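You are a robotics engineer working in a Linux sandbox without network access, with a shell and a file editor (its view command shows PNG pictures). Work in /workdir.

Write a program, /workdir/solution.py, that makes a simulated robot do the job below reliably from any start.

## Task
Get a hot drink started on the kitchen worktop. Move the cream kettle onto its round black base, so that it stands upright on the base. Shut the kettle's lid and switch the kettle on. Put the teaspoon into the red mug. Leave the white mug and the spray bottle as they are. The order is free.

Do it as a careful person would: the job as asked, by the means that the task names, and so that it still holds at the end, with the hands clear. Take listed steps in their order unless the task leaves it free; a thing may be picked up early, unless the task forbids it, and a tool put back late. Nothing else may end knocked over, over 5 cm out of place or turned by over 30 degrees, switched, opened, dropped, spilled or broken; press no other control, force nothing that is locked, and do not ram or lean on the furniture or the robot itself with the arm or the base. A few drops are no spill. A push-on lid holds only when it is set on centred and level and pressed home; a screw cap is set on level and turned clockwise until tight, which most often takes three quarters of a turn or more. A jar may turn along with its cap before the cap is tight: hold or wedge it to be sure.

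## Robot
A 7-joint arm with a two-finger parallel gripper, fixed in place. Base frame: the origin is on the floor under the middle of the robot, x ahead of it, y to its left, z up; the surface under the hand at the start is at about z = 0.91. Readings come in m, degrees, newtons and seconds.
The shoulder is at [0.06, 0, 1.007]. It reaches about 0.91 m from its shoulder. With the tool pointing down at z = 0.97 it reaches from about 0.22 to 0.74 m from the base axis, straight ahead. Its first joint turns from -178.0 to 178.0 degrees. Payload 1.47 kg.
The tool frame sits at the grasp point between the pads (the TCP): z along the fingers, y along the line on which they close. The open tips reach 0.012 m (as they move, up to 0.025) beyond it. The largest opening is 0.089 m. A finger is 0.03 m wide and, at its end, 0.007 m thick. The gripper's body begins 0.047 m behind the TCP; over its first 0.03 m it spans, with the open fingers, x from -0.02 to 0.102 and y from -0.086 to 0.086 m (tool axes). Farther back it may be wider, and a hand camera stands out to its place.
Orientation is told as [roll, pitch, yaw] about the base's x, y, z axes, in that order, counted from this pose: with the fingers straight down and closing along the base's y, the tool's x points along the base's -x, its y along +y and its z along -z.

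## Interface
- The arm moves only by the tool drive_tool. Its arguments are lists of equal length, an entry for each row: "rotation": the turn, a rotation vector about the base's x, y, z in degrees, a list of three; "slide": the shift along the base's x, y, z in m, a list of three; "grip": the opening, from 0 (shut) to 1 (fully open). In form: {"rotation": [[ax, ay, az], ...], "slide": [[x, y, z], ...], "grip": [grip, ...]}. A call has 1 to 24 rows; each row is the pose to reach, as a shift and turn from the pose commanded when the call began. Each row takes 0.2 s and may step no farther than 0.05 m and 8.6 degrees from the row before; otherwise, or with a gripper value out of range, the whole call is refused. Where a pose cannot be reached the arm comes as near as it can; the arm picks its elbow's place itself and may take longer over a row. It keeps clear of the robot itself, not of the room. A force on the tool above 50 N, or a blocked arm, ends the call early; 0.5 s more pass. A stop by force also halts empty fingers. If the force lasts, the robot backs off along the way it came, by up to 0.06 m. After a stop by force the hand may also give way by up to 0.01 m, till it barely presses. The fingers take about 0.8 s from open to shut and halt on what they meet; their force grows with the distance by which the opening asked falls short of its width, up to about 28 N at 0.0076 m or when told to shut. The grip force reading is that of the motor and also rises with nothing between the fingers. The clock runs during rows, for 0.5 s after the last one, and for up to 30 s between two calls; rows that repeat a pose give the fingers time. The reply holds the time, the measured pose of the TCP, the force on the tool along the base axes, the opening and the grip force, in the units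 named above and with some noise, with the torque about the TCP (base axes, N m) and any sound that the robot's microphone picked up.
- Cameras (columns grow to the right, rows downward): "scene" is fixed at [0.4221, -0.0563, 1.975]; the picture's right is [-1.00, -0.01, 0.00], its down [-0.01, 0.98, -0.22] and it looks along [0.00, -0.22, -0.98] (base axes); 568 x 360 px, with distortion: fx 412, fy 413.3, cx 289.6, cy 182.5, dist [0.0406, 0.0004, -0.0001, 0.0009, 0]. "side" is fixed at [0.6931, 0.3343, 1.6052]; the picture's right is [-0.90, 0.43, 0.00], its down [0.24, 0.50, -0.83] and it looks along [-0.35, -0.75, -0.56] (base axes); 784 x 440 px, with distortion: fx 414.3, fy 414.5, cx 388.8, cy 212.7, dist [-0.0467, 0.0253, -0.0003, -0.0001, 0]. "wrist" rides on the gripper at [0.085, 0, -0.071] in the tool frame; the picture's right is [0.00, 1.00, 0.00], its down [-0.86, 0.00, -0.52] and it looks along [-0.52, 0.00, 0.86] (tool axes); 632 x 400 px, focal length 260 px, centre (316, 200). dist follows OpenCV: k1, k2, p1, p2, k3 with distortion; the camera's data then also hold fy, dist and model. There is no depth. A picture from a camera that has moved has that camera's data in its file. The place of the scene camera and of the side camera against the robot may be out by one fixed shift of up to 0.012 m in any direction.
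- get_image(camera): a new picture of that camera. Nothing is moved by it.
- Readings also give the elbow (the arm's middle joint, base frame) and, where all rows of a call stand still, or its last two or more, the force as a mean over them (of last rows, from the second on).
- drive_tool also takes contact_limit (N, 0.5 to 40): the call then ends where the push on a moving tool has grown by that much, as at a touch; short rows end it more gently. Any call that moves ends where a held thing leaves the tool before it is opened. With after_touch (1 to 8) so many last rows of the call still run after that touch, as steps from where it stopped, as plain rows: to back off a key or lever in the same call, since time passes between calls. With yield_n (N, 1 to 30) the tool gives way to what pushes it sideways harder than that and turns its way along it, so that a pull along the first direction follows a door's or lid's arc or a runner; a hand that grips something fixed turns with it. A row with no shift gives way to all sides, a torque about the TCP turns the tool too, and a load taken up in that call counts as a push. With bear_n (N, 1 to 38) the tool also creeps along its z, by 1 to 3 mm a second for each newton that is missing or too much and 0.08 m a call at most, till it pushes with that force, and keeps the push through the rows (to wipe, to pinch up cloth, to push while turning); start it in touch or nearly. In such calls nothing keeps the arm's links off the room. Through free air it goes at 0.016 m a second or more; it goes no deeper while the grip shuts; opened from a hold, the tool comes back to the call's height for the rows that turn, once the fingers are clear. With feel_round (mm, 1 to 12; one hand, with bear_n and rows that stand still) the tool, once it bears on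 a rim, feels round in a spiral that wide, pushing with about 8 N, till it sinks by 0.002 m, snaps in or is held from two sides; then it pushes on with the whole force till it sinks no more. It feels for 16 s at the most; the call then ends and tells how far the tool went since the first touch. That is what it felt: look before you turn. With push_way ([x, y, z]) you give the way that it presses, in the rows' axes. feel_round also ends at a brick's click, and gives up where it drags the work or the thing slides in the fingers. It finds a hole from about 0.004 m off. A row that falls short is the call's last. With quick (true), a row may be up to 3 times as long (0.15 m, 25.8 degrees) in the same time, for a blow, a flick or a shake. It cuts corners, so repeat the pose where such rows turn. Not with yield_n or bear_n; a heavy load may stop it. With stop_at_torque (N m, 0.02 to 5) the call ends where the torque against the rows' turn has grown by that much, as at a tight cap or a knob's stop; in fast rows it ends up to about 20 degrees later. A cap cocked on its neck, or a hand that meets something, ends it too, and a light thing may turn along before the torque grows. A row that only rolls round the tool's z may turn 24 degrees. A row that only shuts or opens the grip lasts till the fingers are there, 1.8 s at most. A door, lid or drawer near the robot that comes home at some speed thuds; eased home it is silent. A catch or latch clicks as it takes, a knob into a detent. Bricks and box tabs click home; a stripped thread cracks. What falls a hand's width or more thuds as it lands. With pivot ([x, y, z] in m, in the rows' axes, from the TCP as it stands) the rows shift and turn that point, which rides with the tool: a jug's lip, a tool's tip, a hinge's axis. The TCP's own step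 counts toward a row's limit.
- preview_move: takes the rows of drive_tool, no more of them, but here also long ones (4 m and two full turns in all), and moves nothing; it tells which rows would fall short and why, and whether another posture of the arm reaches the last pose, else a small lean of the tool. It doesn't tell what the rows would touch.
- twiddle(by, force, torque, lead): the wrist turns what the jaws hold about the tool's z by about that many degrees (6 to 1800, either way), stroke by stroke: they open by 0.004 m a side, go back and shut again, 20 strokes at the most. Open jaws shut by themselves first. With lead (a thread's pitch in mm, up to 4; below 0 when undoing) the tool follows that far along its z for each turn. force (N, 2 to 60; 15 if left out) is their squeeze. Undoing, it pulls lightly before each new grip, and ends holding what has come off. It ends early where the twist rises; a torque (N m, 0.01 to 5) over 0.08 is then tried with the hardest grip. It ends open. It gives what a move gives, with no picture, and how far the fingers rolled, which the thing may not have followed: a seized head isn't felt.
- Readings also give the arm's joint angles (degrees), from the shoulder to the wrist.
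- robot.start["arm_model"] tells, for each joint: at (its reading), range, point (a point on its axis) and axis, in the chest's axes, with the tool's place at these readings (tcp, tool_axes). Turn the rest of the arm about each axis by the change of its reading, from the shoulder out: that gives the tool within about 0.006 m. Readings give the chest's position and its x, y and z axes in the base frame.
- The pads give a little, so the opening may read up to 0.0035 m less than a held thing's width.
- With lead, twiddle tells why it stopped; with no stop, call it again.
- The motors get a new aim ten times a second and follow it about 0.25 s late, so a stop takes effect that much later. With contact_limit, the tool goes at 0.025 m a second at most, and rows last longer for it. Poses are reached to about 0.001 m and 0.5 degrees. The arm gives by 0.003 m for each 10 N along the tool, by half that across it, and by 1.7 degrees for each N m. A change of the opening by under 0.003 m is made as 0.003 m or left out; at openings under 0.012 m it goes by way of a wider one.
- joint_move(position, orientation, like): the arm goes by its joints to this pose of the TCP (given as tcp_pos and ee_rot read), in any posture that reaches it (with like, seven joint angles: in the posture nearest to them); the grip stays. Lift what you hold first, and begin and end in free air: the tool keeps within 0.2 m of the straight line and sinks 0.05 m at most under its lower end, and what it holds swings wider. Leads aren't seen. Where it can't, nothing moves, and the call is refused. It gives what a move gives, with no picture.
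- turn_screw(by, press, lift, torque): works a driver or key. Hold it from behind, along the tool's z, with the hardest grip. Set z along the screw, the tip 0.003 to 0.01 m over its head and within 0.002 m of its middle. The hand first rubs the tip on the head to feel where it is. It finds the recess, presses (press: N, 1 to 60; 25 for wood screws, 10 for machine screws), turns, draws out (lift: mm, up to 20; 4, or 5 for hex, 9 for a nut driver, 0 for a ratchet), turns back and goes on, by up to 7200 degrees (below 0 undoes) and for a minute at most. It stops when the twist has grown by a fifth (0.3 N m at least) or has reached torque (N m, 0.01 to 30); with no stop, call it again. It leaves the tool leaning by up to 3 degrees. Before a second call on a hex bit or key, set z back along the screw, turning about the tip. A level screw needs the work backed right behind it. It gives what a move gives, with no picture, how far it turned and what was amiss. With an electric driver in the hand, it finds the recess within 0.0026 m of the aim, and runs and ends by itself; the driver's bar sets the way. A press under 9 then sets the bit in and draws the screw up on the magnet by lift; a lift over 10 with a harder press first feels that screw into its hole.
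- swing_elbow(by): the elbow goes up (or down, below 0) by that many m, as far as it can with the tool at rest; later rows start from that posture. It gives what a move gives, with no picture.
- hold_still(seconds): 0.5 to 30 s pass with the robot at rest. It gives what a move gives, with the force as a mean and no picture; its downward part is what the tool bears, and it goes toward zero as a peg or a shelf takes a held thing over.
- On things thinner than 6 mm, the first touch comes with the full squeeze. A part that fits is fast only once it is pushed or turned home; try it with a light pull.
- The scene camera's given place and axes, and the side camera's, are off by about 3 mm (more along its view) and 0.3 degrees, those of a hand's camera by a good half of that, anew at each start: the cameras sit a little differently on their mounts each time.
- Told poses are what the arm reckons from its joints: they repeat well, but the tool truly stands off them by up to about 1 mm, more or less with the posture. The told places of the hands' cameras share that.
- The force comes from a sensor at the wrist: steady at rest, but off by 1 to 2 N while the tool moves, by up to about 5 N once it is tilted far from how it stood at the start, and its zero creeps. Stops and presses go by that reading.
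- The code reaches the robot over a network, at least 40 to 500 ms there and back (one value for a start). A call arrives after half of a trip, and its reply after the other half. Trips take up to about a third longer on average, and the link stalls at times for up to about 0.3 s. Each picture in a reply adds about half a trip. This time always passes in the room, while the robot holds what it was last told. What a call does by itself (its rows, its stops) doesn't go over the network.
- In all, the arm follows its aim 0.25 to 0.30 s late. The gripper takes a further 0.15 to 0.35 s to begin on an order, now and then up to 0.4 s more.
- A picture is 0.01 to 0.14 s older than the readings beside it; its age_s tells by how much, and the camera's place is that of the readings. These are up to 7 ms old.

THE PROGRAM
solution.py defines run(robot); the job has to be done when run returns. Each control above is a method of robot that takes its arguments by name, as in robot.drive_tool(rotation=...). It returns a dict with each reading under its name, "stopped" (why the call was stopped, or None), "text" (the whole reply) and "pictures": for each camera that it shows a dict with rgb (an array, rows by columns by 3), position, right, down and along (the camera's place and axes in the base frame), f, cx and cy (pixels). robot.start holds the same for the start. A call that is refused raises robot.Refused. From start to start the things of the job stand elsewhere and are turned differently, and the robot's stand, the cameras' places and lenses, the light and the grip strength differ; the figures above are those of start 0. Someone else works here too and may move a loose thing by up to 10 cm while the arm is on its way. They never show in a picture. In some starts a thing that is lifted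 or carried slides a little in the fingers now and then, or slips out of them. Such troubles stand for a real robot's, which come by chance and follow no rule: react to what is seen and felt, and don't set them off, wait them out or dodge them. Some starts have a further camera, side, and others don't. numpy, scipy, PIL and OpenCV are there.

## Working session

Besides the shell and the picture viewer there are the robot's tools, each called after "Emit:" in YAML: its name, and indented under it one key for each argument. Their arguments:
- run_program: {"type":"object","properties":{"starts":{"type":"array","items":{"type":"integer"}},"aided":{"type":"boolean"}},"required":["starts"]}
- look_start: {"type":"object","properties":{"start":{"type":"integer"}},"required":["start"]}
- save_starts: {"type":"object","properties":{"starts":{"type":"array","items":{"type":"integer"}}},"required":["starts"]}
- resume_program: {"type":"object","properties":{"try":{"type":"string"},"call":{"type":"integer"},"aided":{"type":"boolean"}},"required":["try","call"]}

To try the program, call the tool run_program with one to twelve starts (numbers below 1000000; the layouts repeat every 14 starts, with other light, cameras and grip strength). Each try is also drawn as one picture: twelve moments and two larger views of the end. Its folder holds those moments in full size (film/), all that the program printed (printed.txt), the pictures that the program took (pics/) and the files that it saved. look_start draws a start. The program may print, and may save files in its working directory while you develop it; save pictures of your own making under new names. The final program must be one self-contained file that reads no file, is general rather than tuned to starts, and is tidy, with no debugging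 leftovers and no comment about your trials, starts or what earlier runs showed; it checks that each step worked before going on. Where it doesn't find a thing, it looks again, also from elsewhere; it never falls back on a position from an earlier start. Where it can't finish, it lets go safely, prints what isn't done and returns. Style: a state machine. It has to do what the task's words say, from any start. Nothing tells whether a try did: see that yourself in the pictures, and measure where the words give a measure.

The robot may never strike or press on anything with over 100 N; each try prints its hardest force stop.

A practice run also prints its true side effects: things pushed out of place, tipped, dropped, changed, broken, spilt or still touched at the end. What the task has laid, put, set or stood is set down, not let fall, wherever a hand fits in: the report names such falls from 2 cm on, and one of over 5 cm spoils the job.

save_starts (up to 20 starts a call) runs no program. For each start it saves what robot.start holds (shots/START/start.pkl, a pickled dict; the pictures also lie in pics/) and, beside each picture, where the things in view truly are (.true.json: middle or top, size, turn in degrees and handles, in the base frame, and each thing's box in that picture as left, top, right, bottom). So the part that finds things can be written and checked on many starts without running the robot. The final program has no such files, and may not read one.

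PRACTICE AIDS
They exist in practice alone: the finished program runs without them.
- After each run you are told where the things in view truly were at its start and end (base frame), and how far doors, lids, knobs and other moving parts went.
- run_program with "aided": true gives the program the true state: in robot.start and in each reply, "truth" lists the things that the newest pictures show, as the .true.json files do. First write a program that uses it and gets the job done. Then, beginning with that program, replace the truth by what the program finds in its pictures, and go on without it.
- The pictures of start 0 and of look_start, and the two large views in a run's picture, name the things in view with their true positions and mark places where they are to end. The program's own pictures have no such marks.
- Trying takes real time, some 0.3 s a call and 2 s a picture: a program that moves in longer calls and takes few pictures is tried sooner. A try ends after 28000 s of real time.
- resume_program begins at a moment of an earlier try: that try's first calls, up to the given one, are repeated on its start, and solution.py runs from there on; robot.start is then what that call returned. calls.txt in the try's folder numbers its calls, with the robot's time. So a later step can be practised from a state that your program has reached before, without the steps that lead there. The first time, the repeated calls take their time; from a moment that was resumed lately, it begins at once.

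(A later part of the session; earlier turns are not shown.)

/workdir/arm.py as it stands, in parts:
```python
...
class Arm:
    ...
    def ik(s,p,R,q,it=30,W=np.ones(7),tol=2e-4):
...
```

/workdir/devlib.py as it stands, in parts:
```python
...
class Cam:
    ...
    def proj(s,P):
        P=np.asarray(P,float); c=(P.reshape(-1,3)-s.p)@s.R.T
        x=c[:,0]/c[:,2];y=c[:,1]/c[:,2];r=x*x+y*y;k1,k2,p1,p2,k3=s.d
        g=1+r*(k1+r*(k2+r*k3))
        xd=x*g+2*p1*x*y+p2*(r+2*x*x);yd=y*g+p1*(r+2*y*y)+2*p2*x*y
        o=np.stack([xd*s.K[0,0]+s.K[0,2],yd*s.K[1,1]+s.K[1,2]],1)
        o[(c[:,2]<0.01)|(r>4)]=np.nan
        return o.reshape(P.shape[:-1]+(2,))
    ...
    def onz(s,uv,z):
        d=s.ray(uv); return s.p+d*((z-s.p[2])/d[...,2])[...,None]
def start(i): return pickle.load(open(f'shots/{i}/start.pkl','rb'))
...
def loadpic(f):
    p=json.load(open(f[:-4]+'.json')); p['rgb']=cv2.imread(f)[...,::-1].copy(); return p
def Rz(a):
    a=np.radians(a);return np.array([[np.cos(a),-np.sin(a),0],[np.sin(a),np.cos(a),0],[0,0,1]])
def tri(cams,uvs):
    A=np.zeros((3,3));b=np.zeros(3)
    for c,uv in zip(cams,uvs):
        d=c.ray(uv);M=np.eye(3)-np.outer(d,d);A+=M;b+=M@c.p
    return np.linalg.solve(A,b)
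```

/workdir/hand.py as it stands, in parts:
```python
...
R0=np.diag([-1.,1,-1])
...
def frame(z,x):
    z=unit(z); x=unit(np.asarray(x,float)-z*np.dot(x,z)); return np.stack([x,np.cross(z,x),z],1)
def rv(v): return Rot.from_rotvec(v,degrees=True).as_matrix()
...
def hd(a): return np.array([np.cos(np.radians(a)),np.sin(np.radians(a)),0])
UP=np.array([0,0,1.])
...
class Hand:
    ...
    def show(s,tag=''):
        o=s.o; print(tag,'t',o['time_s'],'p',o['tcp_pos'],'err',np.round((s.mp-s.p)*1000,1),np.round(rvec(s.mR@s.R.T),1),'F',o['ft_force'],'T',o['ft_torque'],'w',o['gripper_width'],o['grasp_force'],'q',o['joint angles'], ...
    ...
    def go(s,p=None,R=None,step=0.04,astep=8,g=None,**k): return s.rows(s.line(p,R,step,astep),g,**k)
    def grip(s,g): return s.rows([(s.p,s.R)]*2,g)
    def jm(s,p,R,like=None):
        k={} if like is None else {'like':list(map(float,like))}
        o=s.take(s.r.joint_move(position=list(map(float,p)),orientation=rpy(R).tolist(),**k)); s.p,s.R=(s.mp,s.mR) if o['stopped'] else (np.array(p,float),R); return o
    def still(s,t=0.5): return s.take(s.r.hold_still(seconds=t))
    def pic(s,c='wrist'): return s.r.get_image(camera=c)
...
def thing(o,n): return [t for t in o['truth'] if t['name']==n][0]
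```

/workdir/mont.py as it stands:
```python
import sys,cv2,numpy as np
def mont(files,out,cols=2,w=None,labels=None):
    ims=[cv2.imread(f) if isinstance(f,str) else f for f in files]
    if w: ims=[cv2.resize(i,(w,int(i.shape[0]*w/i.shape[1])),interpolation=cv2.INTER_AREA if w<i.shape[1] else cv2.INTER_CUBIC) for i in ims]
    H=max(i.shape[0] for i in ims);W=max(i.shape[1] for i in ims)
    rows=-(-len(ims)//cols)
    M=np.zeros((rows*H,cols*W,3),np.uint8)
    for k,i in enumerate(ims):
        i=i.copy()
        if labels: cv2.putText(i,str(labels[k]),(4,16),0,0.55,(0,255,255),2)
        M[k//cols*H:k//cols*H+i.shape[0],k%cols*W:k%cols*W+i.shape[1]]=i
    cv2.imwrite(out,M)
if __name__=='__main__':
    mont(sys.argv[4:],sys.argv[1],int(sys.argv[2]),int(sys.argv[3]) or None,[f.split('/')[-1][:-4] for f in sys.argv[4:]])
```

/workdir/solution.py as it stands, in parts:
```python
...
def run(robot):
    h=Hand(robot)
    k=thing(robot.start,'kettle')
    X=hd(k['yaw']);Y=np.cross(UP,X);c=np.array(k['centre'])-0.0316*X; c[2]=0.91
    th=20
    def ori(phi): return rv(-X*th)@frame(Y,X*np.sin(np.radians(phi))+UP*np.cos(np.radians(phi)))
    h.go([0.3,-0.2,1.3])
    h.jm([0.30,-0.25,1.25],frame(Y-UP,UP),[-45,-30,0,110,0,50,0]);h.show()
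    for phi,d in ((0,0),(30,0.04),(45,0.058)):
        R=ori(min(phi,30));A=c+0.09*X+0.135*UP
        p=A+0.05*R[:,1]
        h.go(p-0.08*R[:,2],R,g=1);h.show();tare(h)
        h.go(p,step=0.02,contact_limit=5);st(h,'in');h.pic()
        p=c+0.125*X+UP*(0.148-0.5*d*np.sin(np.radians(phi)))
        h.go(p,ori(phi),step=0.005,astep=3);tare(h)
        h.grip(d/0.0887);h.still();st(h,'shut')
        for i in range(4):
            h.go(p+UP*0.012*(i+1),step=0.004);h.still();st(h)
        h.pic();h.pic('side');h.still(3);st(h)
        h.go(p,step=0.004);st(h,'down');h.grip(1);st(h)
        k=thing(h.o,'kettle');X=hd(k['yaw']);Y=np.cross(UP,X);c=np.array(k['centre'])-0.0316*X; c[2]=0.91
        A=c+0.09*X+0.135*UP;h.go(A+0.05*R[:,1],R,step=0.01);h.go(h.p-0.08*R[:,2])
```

View /workdir/v/a.png

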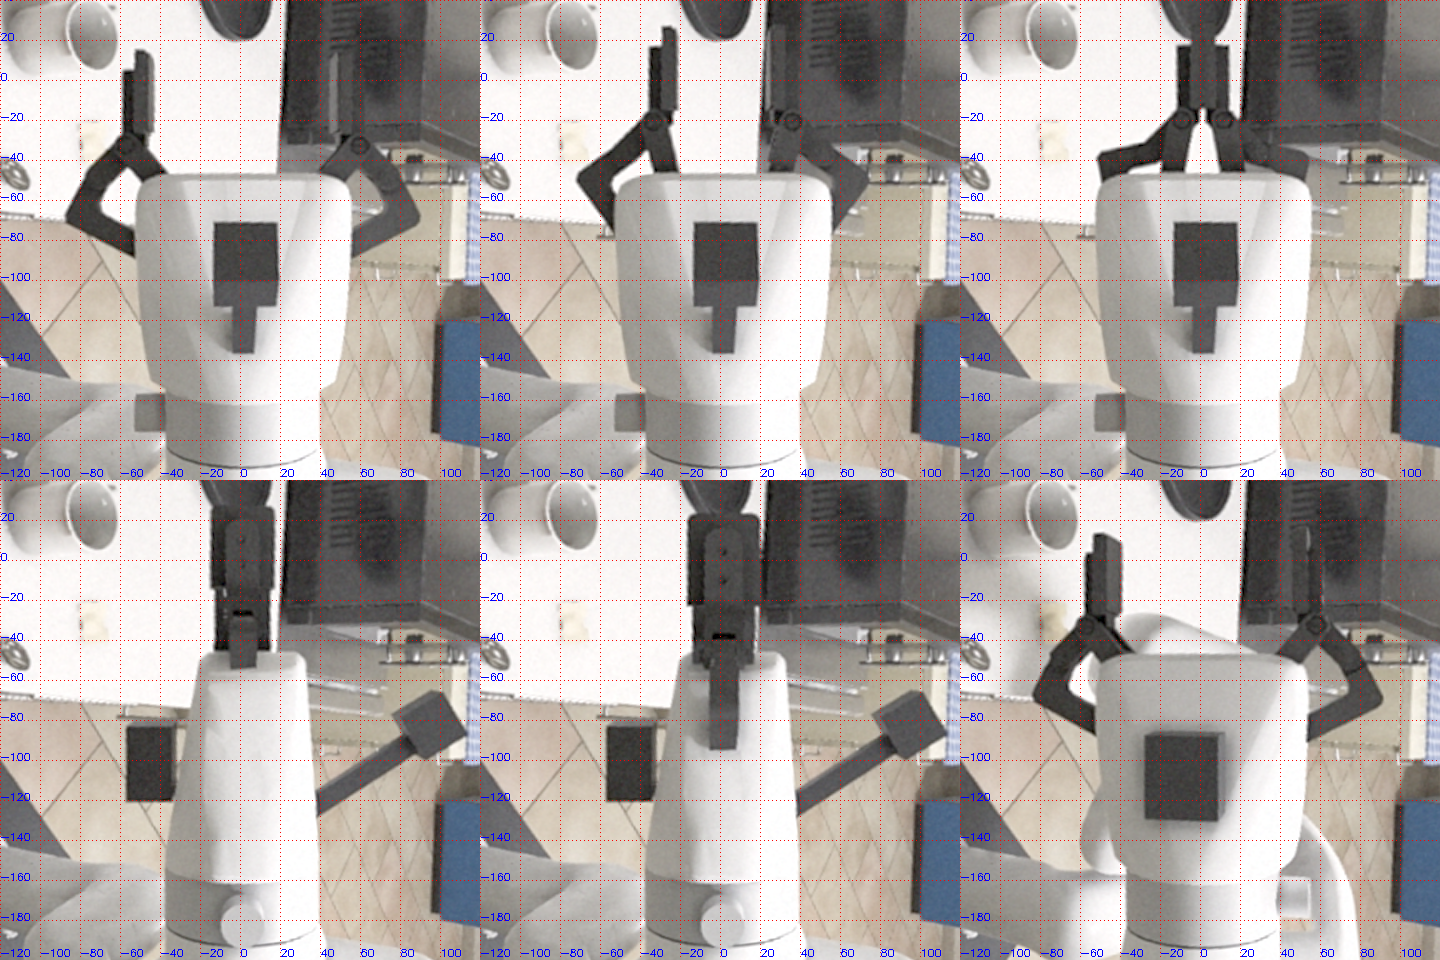

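```bash
cd /workdir; python3 - <<'E'
s=open('solution.py').read()
s=s.replace("""    h.go([0.3,-0.2,1.3])
    h.jm([0.30,-0.25,1.25],frame(Y-UP,UP),[-45,-30,0,110,0,50,0]);h.show()
""","""    h.go([0.2,-0.28,1.3],rv([0,0,70])@R0);h.go([0.3,-0.25,1.28],rv([0,0,135])@R0);h.show()
    h.go([0.33,-0.3,1.2],frame(Y-UP,UP));h.show()
    a=Arm(robot.start);q0=h.q
    for dq in (25,-25,0):
        q,e=a.ik(h.p,h.R,q0+np.array([-dq,0,dq,0,0,0,0]));print(np.round(q,1),e)
        try: h.jm(h.p,h.R,q);h.show()
        except robot.Refused as e: print(e)
""")
open('solution.py','w').write(s)
E
cat > last.sh <<'E'
d=$(ls -d runs/* | tail -1); cat $d/printed.txt | cut -c1-260; rm -f v/a.png; python3 mont.py v/a.png ${1:-3} ${2:-560} $(ls $d/pics/*.png | grep -v '/000_') 2>/dev/null
E
```

```text
(no output)
```

Emit:
run_program:
  starts: [9]
  aided: true

```text
start 9: the program ran to its end; ended at 127 s after 75 calls; force stops 0; side effects: none; picture: runs/007_start9/film.png
truly, at the start (base frame, m): kettle middle [0.544, -0.376, 1.008], turned -135.0 degrees; kettle base top [0.369, -0.572, 0.927], turned -171.0 degrees; kettle lid middle [0.529, -0.391, 1.166], turned to 81.9 degrees (shut 0.0, open 82.0); kettle switch middle [0.458, -0.324, 0.932], turned to -0.0 degrees (shut 0.0, open 14.0); teaspoon middle [0.616, -0.03, 0.917], turned -59.0 degrees; mug middle [0.677, -0.209, 0.957], turned -130.0 degrees
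truly, at the end (base frame, m): kettle middle [0.566, -0.405, 1.008], turned -120.0 degrees; kettle base top [0.369, -0.572, 0.927], turned -171.0 degrees; kettle lid middle [0.556, -0.424, 1.166], turned to 81.8 degrees (shut 0.0, open 82.0); kettle switch middle [0.471, -0.378, 0.932], turned to 0.0 degrees (shut 0.0, open 14.0); teaspoon middle [0.616, -0.03, 0.917], turned -59.0 degrees; mug middle [0.677, -0.209, 0.957], turned -130.0 degrees; kettle base middle [0.369, -0.572, 0.921], turned -171.0 degrees; top drawer middle [0.388, -0.357, 0.787], slid to 0.0 (shut 0.0, open 0.475); mug middle [0.495, -0.184, 0.957], turned -95.0 degrees; second socket switch middle [0.646, -0.596, 1.167], turned to 7.0 degrees (shut -7.0, open 7.0); socket switch middle [0.667, -0.575, 1.167], turned to -7.0 degrees (shut -7.0, open 7.0); tea bag middle [0.354, -0.17, 0.915]; spray bottle middle [0.75, -0.325, 1.045], turned -135.0 degrees; spray bottle trigger middle [0.776, -0.299, 1.135], turned to -0.0 degrees (shut 0.0, open 20.0); second drawer middle [0.388, -0.357, 0.641], slid to 0.0 (shut 0.0, open 0.475)
truly, parts that move: kettle lid turns from 0 (shut) to 82 (open) degrees: 81.9 at the start, 81.6 to 81.9 on the way, 81.8 at the end; kettle switch turns from 0 (shut) to 14 (open) degrees: -0 at the start, -0 to -0 on the way, 0 at the end; top drawer slides from 0 (shut) to 475 (open) mm: 0 at the start, 0 to 0 on the way, 0 at the end; second socket switch turns from -7 (shut) to 7 (open) degrees: 7 at the start, 7 to 7 on the way, 7 at the end; socket switch turns from -7 (shut) to 7 (open) degrees: -7 at the start, -7 to -7 on the way, -7 at the end; spray bottle trigger turns from 0 (shut) to 20 (open) degrees: -0 at the start, -0 to -0 on the way, -0 at the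 end; second drawer slides from 0 (shut) to 475 (open) mm: 0 at the start, 0 to 0 on the way, 0 at the end
1] F [-0.6 -0.4 -5.2] T [-0.69  0.87  0.02] w 0.0467 17.4  []
 K [0.555, -0.381, 1.035] -132.0 2 lid 81.9 p [0.4832, -0.4381, 1.0716] [-53.2, 54.1, 78.1] F [-0.8 -0.5 -5.3] T [-0.69  0.85  0.05] w 0.0467 17.5  []
 K [0.554, -0.381, 1.047] -132.0 2 lid 81.9 p [0.4826, -0.4386, 1.0837] [-53.2, 54.1, 78.1] F [-0.6 -0.5 -5.1] T [-0.66  0.89  0.02] w 0.0467 17.5  []
 K [0.554, -0.382, 1.059] -132.0 2 lid 81.9 p [0.4827, -0.4391, 1.0959] [-53.2, 54.1, 78.1] F [-0.7 -0.6 -5.2] T [-0.67  0.88  0.05] w 0.0467 17.5  []
 K [0.554, -0.382, 1.06] -132.0 2 lid 81.9 p [0.4828, -0.4391, 1.0959] [-53.2, 54.1, 78.1] F [-0.5 -0.5 -5.2] T [-0.67  0.88  0.02] w 0.0467 17.5  []
down K [0.555, -0.38, 1.011] -132.0 2 lid 81.9 p [0.4837, -0.4378, 1.0477] [-53.3, 54.1, 78.1] F [-0.6 -0.5 -5.1] T [-0.66  0.88  0.05] w 0.0467 17.3  []
 K [0.559, -0.376, 1.014] -134.0 3 lid 81.7 p [0.4852, -0.4387, 1.0491] [-53.6, 54.5, 77.8] F [-1.6 -1.4  2.8] T [ 0.17 -0.11  0.  ] w 0.088 0.0  []
 t 90.8 p [0.4275, -0.3911, 1.0486] err [-0.6 -0.1 -0.3] [-0.   0.  -0.1] F [0.9, 0.6, -1.4] T [-0.17, -0.1, -0.14] w 0.0888 0.0 q [-65.4, -5.3, 13.5, 151.3, -13.1, -36.8, 38.9]  []
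in K [0.561, -0.375, 1.008] -133.0 0 lid 81.9 p [0.4821, -0.4432, 1.0213] [-53.9, 54.5, 76.6] F [-0.2 -0.1 -0.1] T [0.   0.   0.02] w 0.0888 0.1  []
shut K [0.56, -0.388, 1.008] -128.0 0 lid 81.9 p [0.4935, -0.4429, 1.0372] [-62.7, 41.6, 64.8] F [-1.3 -0.2  8.8] T [ 0.21 -0.19  0.01] w 0.0584 0.5  []
 K [0.558, -0.391, 1.011] -127.0 1 lid 81.8 p [0.4942, -0.4441, 1.047] [-62.3, 41.8, 65.1] F [-0.1  0.   0.3] T [0.17 0.01 0.04] w 0.0576 0.0  []
 K [0.555, -0.395, 1.018] -126.0 6 lid 81.8 p [0.4944, -0.4432, 1.0592] [-62.3, 41.8, 65.1] F [-0.4 -0.2  0.4] T [ 0.16 -0.01  0.02] w 0.0572 0.1  []
 K [0.552, -0.405, 1.022] -125.0 8 lid 81.6 p [0.4937, -0.4438, 1.0723] [-62.6, 41.7, 64.8] F [-2.  -2.   3.1] T [ 0.19 -0.14 -0.02] w 0.058 0.1  []
 K [0.558, -0.417, 1.008] -119.0 0 lid 81.9 p [0.4931, -0.4438, 1.0857] [-62.8, 41.6, 64.6] F [-1.9 -2.2  9.3] T [ 0.22 -0.25 -0.01] w 0.0584 0.1  []
 K [0.558, -0.417, 1.008] -119.0 0 lid 81.9 p [0.4931, -0.4438, 1.0857] [-62.9, 41.5, 64.6] F [-1.9 -2.3  9.7] T [ 0.21 -0.27 -0.02] w 0.0584 0.1  []
down K [0.563, -0.414, 1.008] -118.0 0 lid 81.9 p [0.4939, -0.4441, 1.0375] [-62.9, 41.5, 64.5] F [-2.7 -2.5 10.4] T [ 0.23 -0.3  -0.01] w 0.0584 0.1  []
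 K [0.566, -0.405, 1.008] -120.0 0 lid 81.8 p [0.4936, -0.4431, 1.0368] [-62.9, 41.5, 65.0] F [-2.1 -2.3  8. ] T [ 0.22 -0.21  0.01] w 0.088 0.1  []
```

```bash
cd /workdir; sh last.sh
```

```text
 t 5.2 p [0.3005, -0.2505, 1.28] err [ 0.5 -0.5  0. ] [ 0.1  0.2 -0.1] F [0.0, 0.2, 0.0] T [-0.03, 0.01, 0.0] w 0.0888 0.1 q [-48.7, -10.1, 2.1, 73.5, 0.3, 116.8, -1.4]  []
 t 7.8 p [0.3304, -0.3007, 1.2009] err [ 0.4 -0.7  0.9] [ 0.2  0.1 -0.2] F [0.6, 0.2, -0.6] T [-0.05, 0.04, -0.06] w 0.0888 0.0 q [-25.0, -46.7, -15.9, 135.1, -20.3, 46.5, 12.6]  []
[-38.5 -45.2  -7.3 136.1  -6.6  43.9   2.1] 0.0
it found no way there; nothing moved
[-13.7 -49.7 -22.4 134.6 -31.3  49.8  20.5] 0.0
 t 9.2 p [0.3299, -0.2998, 1.1998] err [-0.1  0.2 -0.2] [ 0.1  0.1 -0.2] F [0.6, 0.3, -0.7] T [-0.09, 0.01, -0.05] w 0.0888 0.2 q [-15.1, -49.2, -21.5, 134.6, -30.1, 49.5, 19.9]  []
[-24.9 -47.  -16.  135.5 -20.4  46.1  12.5] 0.0
it found no way there; nothing moved
 t 11.5 p [0.4144, -0.399, 1.0723] err [ 0.2  0.5 -0.1] [ 0.3 -0.1  0.2] F [1.2, 0.9, -1.4] T [-0.19, -0.09, -0.19] w 0.0888 0.1 q [-72.5, -9.6, 15.3, 149.8, -23.9, -32.8, 18.8]  []
in K [0.544, -0.376, 1.008] -135.0 0 lid 81.9 p [0.4672, -0.453, 1.0451] [-0.7, 70.0, 134.4] F [ 0.   0.1 -0.3] T [-0.03 -0.02  0.  ] w 0.0888 0.1  []
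shut K [0.54, -0.38, 1.008] -135.0 1 lid 81.9 p [0.4774, -0.4425, 1.0558] [4.9, 69.9, 139.6] F [ 0.7  0.5 -3.5] T [-0.81  0.66  0.03] w 0.0268 26.0  []
 K [0.535, -0.378, 1.02] -133.0 2 lid 81.9 p [0.4759, -0.4429, 1.068] [0.7, 69.7, 135.8] F [  0.1  -0.1 -14. ] T [-1.05  0.92  0.  ] w 0.0281 26.1  []
 K [0.537, -0.377, 1.033] -133.0 2 lid 81.9 p [0.4782, -0.4415, 1.0823] [0.6, 69.7, 135.8] F [  0.2  -0.1 -13.9] T [-1.05  0.92 -0.02] w 0.0284 26.0  []
 K [0.537, -0.378, 1.045] -133.0 2 lid 81.9 p [0.4775, -0.4424, 1.0939] [0.6, 69.7, 135.8] F [  0.1  -0.2 -13.9] T [-1.05  0.92  0.01] w 0.0284 25.6  []
 K [0.538, -0.377, 1.057] -133.0 2 lid 81.9 p [0.4788, -0.4419, 1.1058] [0.6, 69.7, 135.7] F [  0.   -0.1 -13.9] T [-1.05  0.91  0.  ] w 0.0288 25.5  []
 K [0.537, -0.377, 1.057] -133.0 2 lid 81.9 p [0.4788, -0.4419, 1.1058] [0.6, 69.7, 135.7] F [  0.1   0.  -13.9] T [-1.04  0.92 -0.01] w 0.0288 25.9  []
down K [0.54, -0.377, 1.01] -133.0 1 lid 81.8 p [0.4797, -0.4413, 1.0586] [-1.3, 70.1, 133.9] F [ -0.6   0.1 -11. ] T [-0.82  0.57  0.07] w 0.0288 25.9  []
 K [0.547, -0.37, 1.008] -133.0 0 lid 81.9 p [0.4815, -0.4415, 1.0587] [0.8, 70.1, 135.8] F [-0.3 -0.7 -2.7] T [-0.09  0.06  0.  ] w 0.0884 0.0  []
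 t 51.4 p [0.4165, -0.3873, 1.0482] err [ 0.1 -0.  -0.7] [-0.1 -0.   0. ] F [0.8, 0.2, -1.2] T [-0.12, -0.08, -0.08] w 0.0888 0.0 q [-63.0, -6.7, 8.1, 152.8, -19.1, -37.7, 42.0]  []
in K [0.547, -0.37, 1.008] -133.0 0 lid 81.9 p [0.4721, -0.4383, 1.0217] [-54.1, 54.7, 77.5] F [0.  0.  0.1] T [0.01 0.01 0.  ] w 0.0888 0.0  []
shut K [0.549, -0.38, 1.008] -129.0 0 lid 81.9 p [0.482, -0.4392, 1.0477] [-52.1, 56.3, 79.1] F [-2.4 -2.2  8.6] T [-0.62  0.6   0.02] w 0.0467 17.9  []
 K [0.553, -0.381, 1.021] -132.0 2 lid 81.9 p [0.4818, -0.4385, 1.0574] [-53.2, 54.1, 78.1] F [-0.6 -0.4 -5.2] T [-0.69  0.87  0.02] w 0.0467 17.4  []
 K [0.555, -0.381, 1.035] -132.0 2 lid 81.9 p [0.4832, -0.4381, 1.0716] [-53.2, 54.1, 78.1] F [-0.8 -0.5 -5.3] T [-0.69  0.85  0.05] w 0.0467 17.5  []
 K [0.554, -0.381, 1.047] -132.0 2 lid 81.9 p [0.4826, -0.4386, 1.0837] [-53.2, 54.1, 78.1] F [-0.6 -0.5 -5.1] T [-0.66  0.89  0.02] w 0.0467 17.5  []
 K [0.554, -0.382, 1.059] -132.0 2 lid 81.9 p [0.4827, -0.4391, 1.0959] [-53.2, 54.1, 78.1] F [-0.7 -0.6 -5.2] T [-0.67  0.88  0.05] w 0.0467 17.5  []
 K [0.554, -0.382, 1.06] -132.0 2 lid 81.9 p [0.4828, -0.4391, 1.0959] [-53.2, 54.1, 78.1] F [-0.5 -0.5 -5.2] T [-0.67  0.88  0.02] w 0.0467 17.5  []
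down K [0.555, -0.38, 1.011] -132.0 2 lid 81.9 p [0.4837, -0.4378, 1.0477] [-53.3, 54.1, 78.1] F [-0.6 -0.5 -5.1] T [-0.66  0.88  0.05] w 0.0467 17.3  []
 K [0.559, -0.376, 1.014] -134.0 3 lid 81.7 p [0.4852, -0.4387, 1.0491] [-53.6, 54.5, 77.8] F [-1.6 -1.4  2.8] T [ 0.17 -0.11  0.  ] w 0.088 0.0  []
 t 90.8 p [0.4275, -0.3911, 1.0486] err [-0.6 -0.1 -0.3] [-0.   0.  -0.1] F [0.9, 0.6, -1.4] T [-0.17, -0.1, -0.14] w 0.0888 0.0 q [-65.4, -5.3, 13.5, 151.3, -13.1, -36.8, 38.9]  []
in K [0.561, -0.375, 1.008] -133.0 0 lid 81.9 p [0.4821, -0.4432, 1.0213] [-53.9, 54.5, 76.6] F [-0.2 -0.1 -0.1] T [0.   0.   0.02] w 0.0888 0.1  []
shut K [0.56, -0.388, 1.008] -128.0 0 lid 81.9 p [0.4935, -0.4429, 1.0372] [-62.7, 41.6, 64.8] F [-1.3 -0.2  8.8] T [ 0.21 -0.19  0.01] w 0.0584 0.5  []
 K [0.558, -0.391, 1.011] -127.0 1 lid 81.8 p [0.4942, -0.4441, 1.047] [-62.3, 41.8, 65.1] F [-0.1  0.   0.3] T [0.17 0.01 0.04] w 0.0576 0.0  []
 K [0.555, -0.395, 1.018] -126.0 6 lid 81.8 p [0.4944, -0.4432, 1.0592] [-62.3, 41.8, 65.1] F [-0.4 -0.2  0.4] T [ 0.16 -0.01  0.02] w 0.0572 0.1  []
 K [0.552, -0.405, 1.022] -125.0 8 lid 81.6 p [0.4937, -0.4438, 1.0723] [-62.6, 41.7, 64.8] F [-2.  -2.   3.1] T [ 0.19 -0.14 -0.02] w 0.058 0.1  []
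 K [0.558, -0.417, 1.008] -119.0 0 lid 81.9 p [0.4931, -0.4438, 1.0857] [-62.8, 41.6, 64.6] F [-1.9 -2.2  9.3] T [ 0.22 -0.25 -0.01] w 0.0584 0.1  []
 K [0.558, -0.417, 1.008] -119.0 0 lid 81.9 p [0.4931, -0.4438, 1.0857] [-62.9, 41.5, 64.6] F [-1.9 -2.3  9.7] T [ 0.21 -0.27 -0.02] w 0.0584 0.1  []
down K [0.563, -0.414, 1.008] -118.0 0 lid 81.9 p [0.4939, -0.4441, 1.0375] [-62.9, 41.5, 64.5] F [-2.7 -2.5 10.4] T [ 0.23 -0.3  -0.01] w 0.0584 0.1  []
 K [0.566, -0.405, 1.008] -120.0 0 lid 81.8 p [0.4936, -0.4431, 1.0368] [-62.9, 41.5, 65.0] F [-2.1 -2.3  8. ] T [ 0.22 -0.21  0.01] w 0.088 0.1  []
```

```bash
cd /workdir
cat > t6.py <<'E'
from devlib import *
from mont import mont
# kitchen frame: u from front edge, v from right end ; per layout (angle, u0, v0)
KF={i:(-45,0.28,-0.35) for i in range(14)}
KF.update({0:(-45,.28,-.40),1:(-45,.28,-.30),2:(0,.28,-.35),4:(0,.28,-.35),6:(0,.28,-.40),5:(-45,.33,-.40),9:(-45,.28,-.30),10:(-45,.28,-.40),11:(-90,.28,-.05),12:(-45,.28,-.25),13:(-45,.28,-.30)})
def box(im,c,T,lo,hi,col):
    import itertools
    for a in range(3):
        for b in itertools.product((0,1),repeat=2):
            p=np.zeros((20,3));o=[k for k in range(3) if k!=a]
            p[:,a]=np.linspace(lo[a],hi[a],20)
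            for k,bb in zip(o,b): p[:,k]=(lo,hi)[bb][k]
            uv=c.proj(T(p));uv=uv[np.isfinite(uv).all(1)]
            if len(uv)>1: cv2.polylines(im,[(uv*16).astype('i4')],False,col,1,cv2.LINE_AA,4)
if __name__=='__main__':
  for i,uv in ((1,(590,410)),(12,(612,403)),(3,(639,365)),(9,(653,383))): print(Cam(start(i)['pictures']['side']).onz(np.array(uv),0.745))
  print(tri([Cam(start(i)['pictures']['side']) for i in (1,12)],[np.array([680,251]),np.array([698,195])]))
  ims=[]
  for i,cn in [(1,'side'),(12,'side'),(11,'scene'),(2,'side'),(11,'side'),(6,'side')]:
    c=Cam(start(i)['pictures'][cn]);im=c.rgb[...,::-1].copy();a,u0,v0=KF[i];T=lambda p:(p+[u0,v0,0])@Rz(a).T
    box(im,c,T,(0,0,.91),(.62,1.6,.91),(0,0,255))
    box(im,c,T,(.30,0,1.46),(.62,1.6,2.0),(255,0,0))
    box(im,c,T,(.13,-.6,.86),(.5,-.1,1.15),(0,255,0))
    box(im,c,T,(.33,1.03,.91),(.58,1.09,1.25),(255,0,255))
    box(im,c,lambda p:p,(-.18,.09,.74),(-.12,.15,1.6),(0,255,255))
    box(im,c,lambda p:p,(-.2,-.15,.74),(.2,.15,.74),(0,255,255))
    ims.append(im)
  mont(ims,'v/a.png',2,784)
E
python3 t6.py
```

```text
[-0.10140802  0.18993387  0.745     ]
[-0.10560815  0.15709604  0.745     ]
[-0.10082593  0.16758141  0.745     ]
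[-0.11084343  0.16246526  0.745     ]
[-0.04044095  0.26560418  1.5356378 ]
```

View /workdir/v/a.png

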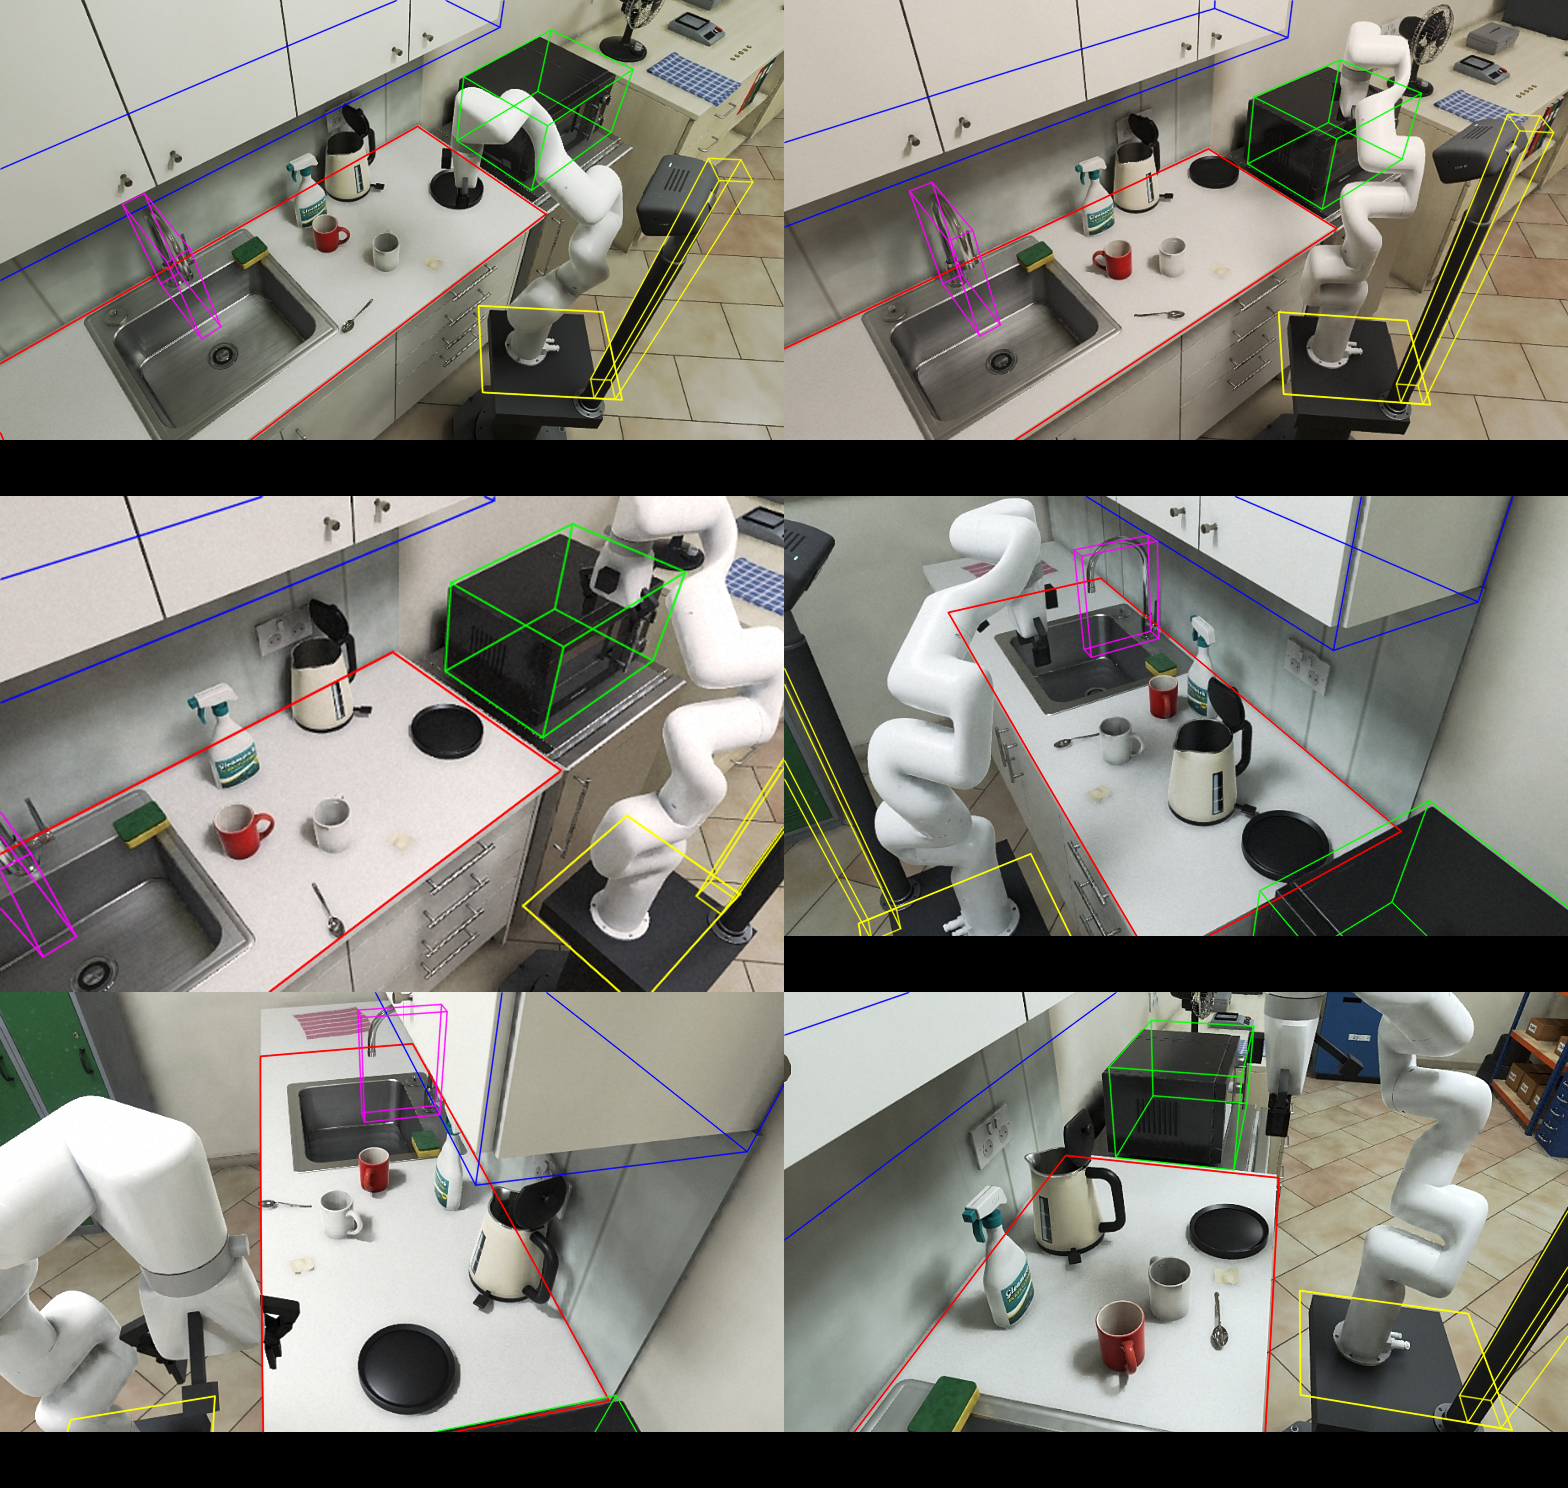

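```bash
cd /workdir
cat > solution.py <<'E'
import sys; sys.path.insert(0,'/workdir')
from hand import *
def st(h,tag=''):
    k=thing(h.o,'teaspoon')
    print(tag,'S',k['centre'],k['yaw'],k['tilt'],'p',h.o['tcp_pos'],'F',np.round(h.o['ft_force']-h.F0,1),'w',h.o['gripper_width'],h.o['grasp_force'],h.o['stopped'] or '',h.o['text'].split('chest axes')[1].split('\n')[1:])
def tare(h): h.still();h.F0=np.array(h.o['ft_force']);h.T0=np.array(h.o['ft_torque'])
def run(robot):
    h=Hand(robot)
    s=thing(robot.start,'teaspoon');c=np.array(s['centre']);d=hd(s['yaw']);print(s)
    h.go([0.36,0.1,1.25],rv([0,0,-90])@R0);h.go(R=rv([0,0,-180])@R0);h.show()
    X=np.array([1.,0,0])
    R=frame(-UP+0.3*X,X)
    h.go([0.40,-0.115,1.05],R);h.still();h.show();h.pic()
    h.go([0.31,-0.115,1.05],R0@rv([0,0,180]));h.still();h.pic()
    h.go([0.40,-0.115,1.15],R)
    R=frame(-UP,-X)
    h.go(R=frame(-UP,d))
    h.go(c-0.01*d+UP*0.065,frame(-UP,d));h.still();h.show();h.pic()
    h.go(c+[0,0,0.2]);h.go(R=frame(-UP,-np.cross(UP,d)))
    h.go(c+[0.0,0,0.04]);h.still();h.show();h.pic()
    h.go(c+[0,0,0.2]);h.go(R=frame(-UP,d))
    al=np.radians(30);R=frame(-UP*np.cos(al)+d*np.sin(al),d)
    g=c-0.045*d;g[2]=0.91
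    p=g-R[:,2]*0.025+R[:,0]*0.010+UP*0.004
    h.go(p+UP*0.1,R,g=0.35);h.go(p+UP*0.01);tare(h);h.show();h.pic()
    h.go(p-UP*0.005,step=0.002,contact_limit=3);st(h,'touch')
    h.go(h.p+UP*0.002);h.grip(0);st(h,'shut');h.pic()
    h.go(h.p+UP*0.04,step=0.01);st(h,'up');h.pic()
    h.go(h.p+UP*0.15);h.go(R=rv(np.cross(UP,d)*70)@R);st(h,'turn');h.show();h.pic();h.pic('side')
E
```

```text
(no output)
```

Emit:
run_program:
  starts: [6]
  aided: true

```text
start 6: the program ran to its end; ended at 56 s after 34 calls; force stops 1, the hardest at 50 N; side effects: none; picture: runs/008_start6/film.png
truly, at the start (base frame, m): kettle middle [0.707, -0.037, 1.008], turned 177.0 degrees; kettle base top [0.383, -0.115, 0.927], turned 156.0 degrees; kettle lid middle [0.685, -0.037, 1.166], turned to 81.9 degrees (shut 0.0, open 82.0); kettle switch middle [0.688, 0.061, 0.932], turned to -0.0 degrees (shut 0.0, open 14.0); teaspoon middle [0.373, 0.146, 0.917], turned 100.0 degrees; mug middle [0.517, 0.274, 0.957], turned 120.0 degrees; mug middle [0.48, 0.12, 0.957], turned -50.0 degrees; tea bag middle [0.371, 0.03, 0.915]; kettle base middle [0.383, -0.115, 0.921], turned 156.0 degrees
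truly, at the end (base frame, m): kettle middle [0.707, -0.037, 1.008], turned 177.0 degrees; kettle base top [0.383, -0.115, 0.927], turned 156.0 degrees; kettle lid middle [0.685, -0.037, 1.166], turned to 81.9 degrees (shut 0.0, open 82.0); kettle switch middle [0.688, 0.061, 0.932], turned to -0.0 degrees (shut 0.0, open 14.0); teaspoon middle [0.374, 0.146, 0.917], turned 101.0 degrees; mug middle [0.517, 0.274, 0.957], turned 120.0 degrees; mug middle [0.481, 0.122, 0.957], turned -52.0 degrees; tea bag middle [0.371, 0.03, 0.915]; kettle base middle [0.383, -0.115, 0.921], turned 156.0 degrees; spray bottle trigger middle [0.76, 0.237, 1.135], turned to -0.0 degrees (shut 0.0, open 20.0); spray bottle middle [0.76, 0.2, 1.045], turned -90.0 degrees; top drawer middle [0.527, -0.079, 0.787], slid to 0.0 (shut 0.0, open 0.475)
truly, parts that move: kettle lid turns from 0 (shut) to 82 (open) degrees: 81.9 at the start, 81.9 to 81.9 on the way, 81.9 at the end; kettle switch turns from 0 (shut) to 14 (open) degrees: -0 at the start, -0 to -0 on the way, -0 at the end; spray bottle trigger turns from 0 (shut) to 20 (open) degrees: -0 at the start, -0 to -0 on the way, -0 at the end; top drawer slides from 0 (shut) to 475 (open) mm: 0 at the start, 0 to 0 on the way, 0 at the end; second drawer slides from 0 (shut) to 475 (open) mm: 0 at the start, 0 to 0 on the way, 0 at the end
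{'name': 'teaspoon', 'centre': [0.373, 0.146, 0.917], 'size': [0.14, 0.029, 0.014], 'yaw': 100.0, 'tilt': 0, 'foot_top_z': [0.91, 0.924], 'handles': [[0.377, 0.127, 0.917]]}
 t 6.4 p [0.3598, 0.0995, 1.25] err [-0.2 -0.5  0. ] [ 0.1 -0.1 -0.1] F [-0.2, -0.1, -0.2] T [0.01, -0.03, 0.0] w 0.0889 0.1 q [23.8, -20.2, -3.6, 88.8, -1.3, 111.2, 20.0]  []
 t 10.2 p [0.3999, -0.1146, 1.0498] err [-0.1  0.4 -0.2] [-0.3  0.1  0.1] F [0.0, -0.3, 0.2] T [0.05, 0.02, 0.01] w 0.0889 0.0 q [14.5, -42.3, -27.8, 139.9, -17.8, 62.9, -3.7]  []
 t 23.0 p [0.3782, 0.0988, 1.0077] err [ 0.  -0.2  0.1] [0. 0. 0.] F [0.0, -0.1, -0.2] T [0.01, 0.0, 0.0] w 0.0889 0.1 q [51.9, -32.1, -28.1, 135.9, -15.4, 74.2, -68.0]  []
 t 31.6 p [0.3729, 0.1452, 0.957] err [-0.1 -0.8 -0. ] [-0.1 -0.1  0.1] F [-0.1, 0.2, 0.0] T [-0.03, -0.01, 0.0] w 0.0889 0.1 q [36.1, -24.2, -10.1, 141.7, -4.8, 62.1, 19.0]  []
 t 41.5 p [0.3819, 0.0974, 0.9512] err [ 0.4 -0.5  0.5] [0.3 0.1 0.1] F [-0.2, -0.2, 0.3] T [-0.01, -0.03, 0.0] w 0.0316 0.1 q [56.1, -37.3, -52.1, 145.8, 2.0, 59.1, -90.7]  []
touch S [0.373, 0.146, 0.917] 100.0 0 p [0.3822, 0.0972, 0.9393] F [-0.4  0.   0.6] w 0.0312 0.0 stopped in row 8: the force on the tool changed by as much as was asked; the commanded pose now lies on the row's line, as far along as the tool got ['stops so far: 1, the hardest at 50 N', "stopped in row 8: the force on the tool changed by as much as was asked; the commanded pose now lies on the row's line, as far along as the tool got"]
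shut S [0.374, 0.146, 0.917] 101.0 2 p [0.3819, 0.0974, 0.9413] F [ 0.2 -0.1  0. ] w 0.0 19.7  ['stops so far: 1, the hardest at 50 N']
up S [0.374, 0.146, 0.917] 101.0 0 p [0.3815, 0.0974, 0.981] F [ 0.2  0.1 -0.5] w 0.0 19.8  ['stops so far: 1, the hardest at 50 N']
turn S [0.374, 0.146, 0.917] 101.0 0 p [0.3813, 0.0976, 1.1315] F [-0.1  0.9 -0.1] w 0.0 20.3  ['stops so far: 1, the hardest at 50 N']
 t 54.8 p [0.3813, 0.0976, 1.1315] err [-0.9  0.4  0.2] [-0.2 -0.4 -0. ] F [-0.3, 0.7, 0.2] T [-0.02, 0.0, 0.0] w 0.0 20.3 q [52.7, -16.5, -8.3, 112.1, -36.1, 106.8, -58.3]  []
```

```bash
cd /workdir; sh last.sh 3 600 >/dev/null; ls $(ls -d runs/* | tail -1)/pics/*png
```

```text
runs/008_start6/pics/000_scene.png
runs/008_start6/pics/000_side.png
runs/008_start6/pics/000_wrist.png
runs/008_start6/pics/006_wrist.png
runs/008_start6/pics/010_wrist.png
runs/008_start6/pics/016_wrist.png
runs/008_start6/pics/023_wrist.png
runs/008_start6/pics/030_wrist.png
runs/008_start6/pics/035_wrist.png
runs/008_start6/pics/038_wrist.png
runs/008_start6/pics/041_wrist.png
runs/008_start6/pics/043_side.png
```

View /workdir/v/a.png

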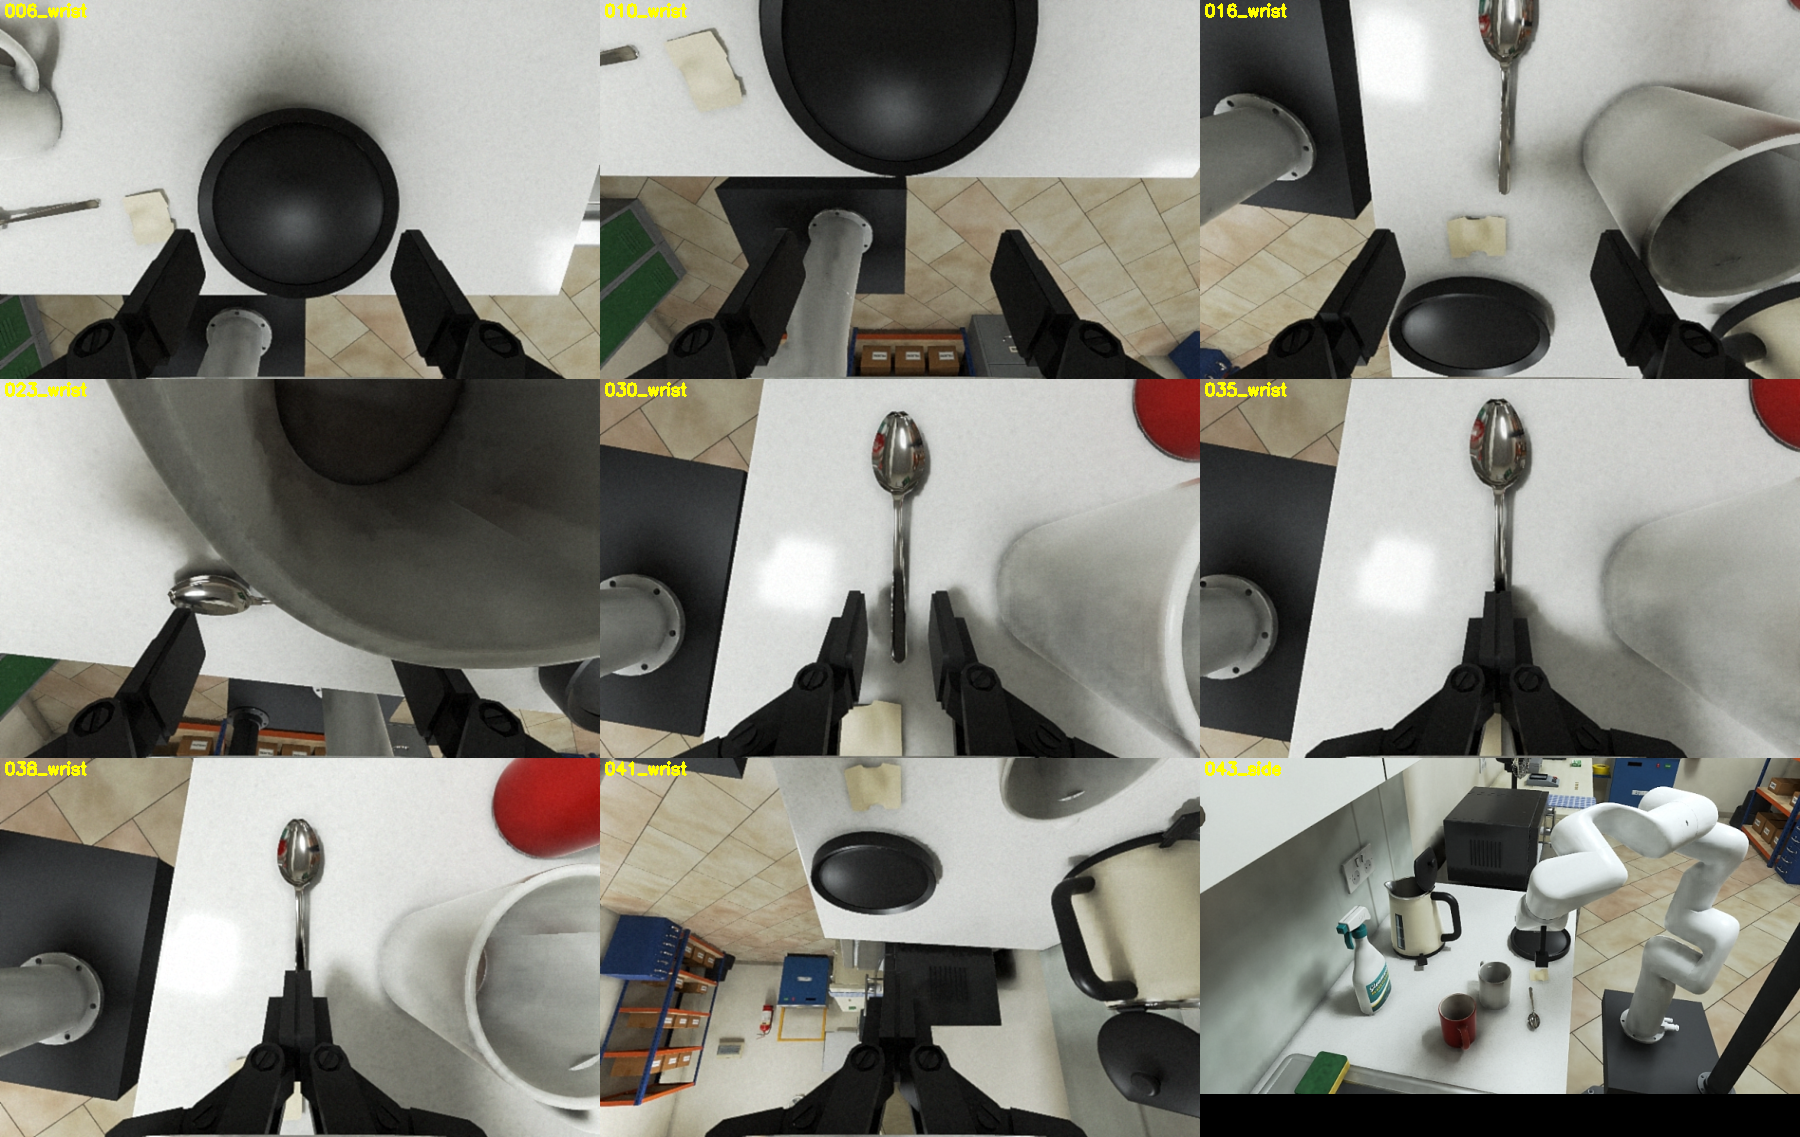

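```bash
cd /workdir; cat > t7.py <<'E'
from devlib import *
from hand import hd,UP
from mont import mont
def rect(f,o,e1,e2,r1,r2,s=0.00025):
    c=Cam(loadpic(f));A,B=np.meshgrid(np.arange(*r1,s),np.arange(r2[1],r2[0],-s));P=o+A[...,None]*e1+B[...,None]*e2
    m=np.nan_to_num(c.proj(P),nan=-1).astype('f4');im=cv2.remap(c.rgb[...,::-1].copy(),m[...,0],m[...,1],2);im=(255*(im/255)**0.6).astype('u1')
    for k in np.arange(r1[0],r1[1],0.01):
        x=int(round((k-r1[0])/s));im[::5,x:x+1]=(0,0,255);cv2.putText(im,'%d'%round(k*1000),(x,im.shape[0]-4),0,0.35,(255,0,0))
    for k in np.arange(r2[1],r2[0],-0.01):
        y=int(round((r2[1]-k)/s));im[y:y+1,::5]=(0,0,255);cv2.putText(im,'%d'%round(k*1000),(0,y),0,0.35,(255,0,0))
    return im
if __name__=='__main__':
  D='runs/008_start6/pics/';c=np.array([.373,.146,.91]);d=hd(100);n=hd(190)
  a=(-.1,.1)
  mont([rect(D+'016_wrist.png',c+UP*.006,d,n,a,(-.03,.03)),rect(D+'030_wrist.png',c+UP*.006,d,n,a,(-.03,.03)),rect(D+'023_wrist.png',c,d,UP,a,(-.02,.04)),rect('runs/002_start6/pics/004_wrist.png',c,d,UP,a,(-.02,.04)),rect(D+'000_side.png',c,d,UP,a,(-.02,.04)),rect('runs/003_start6/pics/000_wrist.png',c,d,UP,a,(-.02,.04)),
   rect(D+'006_wrist.png',np.array([.383,-.115,.933]),hd(90),hd(0),a,(-.03,.03)),rect(D+'006_wrist.png',np.array([.383,-.115,.933]),hd(0),hd(90),a,(-.03,.03))],'v/a.png',2)
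  C=[Cam(loadpic(D+f+'_wrist.png')) for f in ('016','030','006','010')];k=632/600
  print('end',(tri(C,[np.array(u)*k for u in ((304,193),(298,283),(100,203),(38,51))])-c)@np.array([d,n,UP]).T)
  print('neck',(tri(C[:2],[np.array(u)*k for u in ((307,62),(301,115))])-c)@np.array([d,n,UP]).T)
E
python3 t7.py
```

```text
end [-0.06741189 -0.00176899 -0.00147917]
neck [ 0.02738189 -0.00010069  0.01234092]
```

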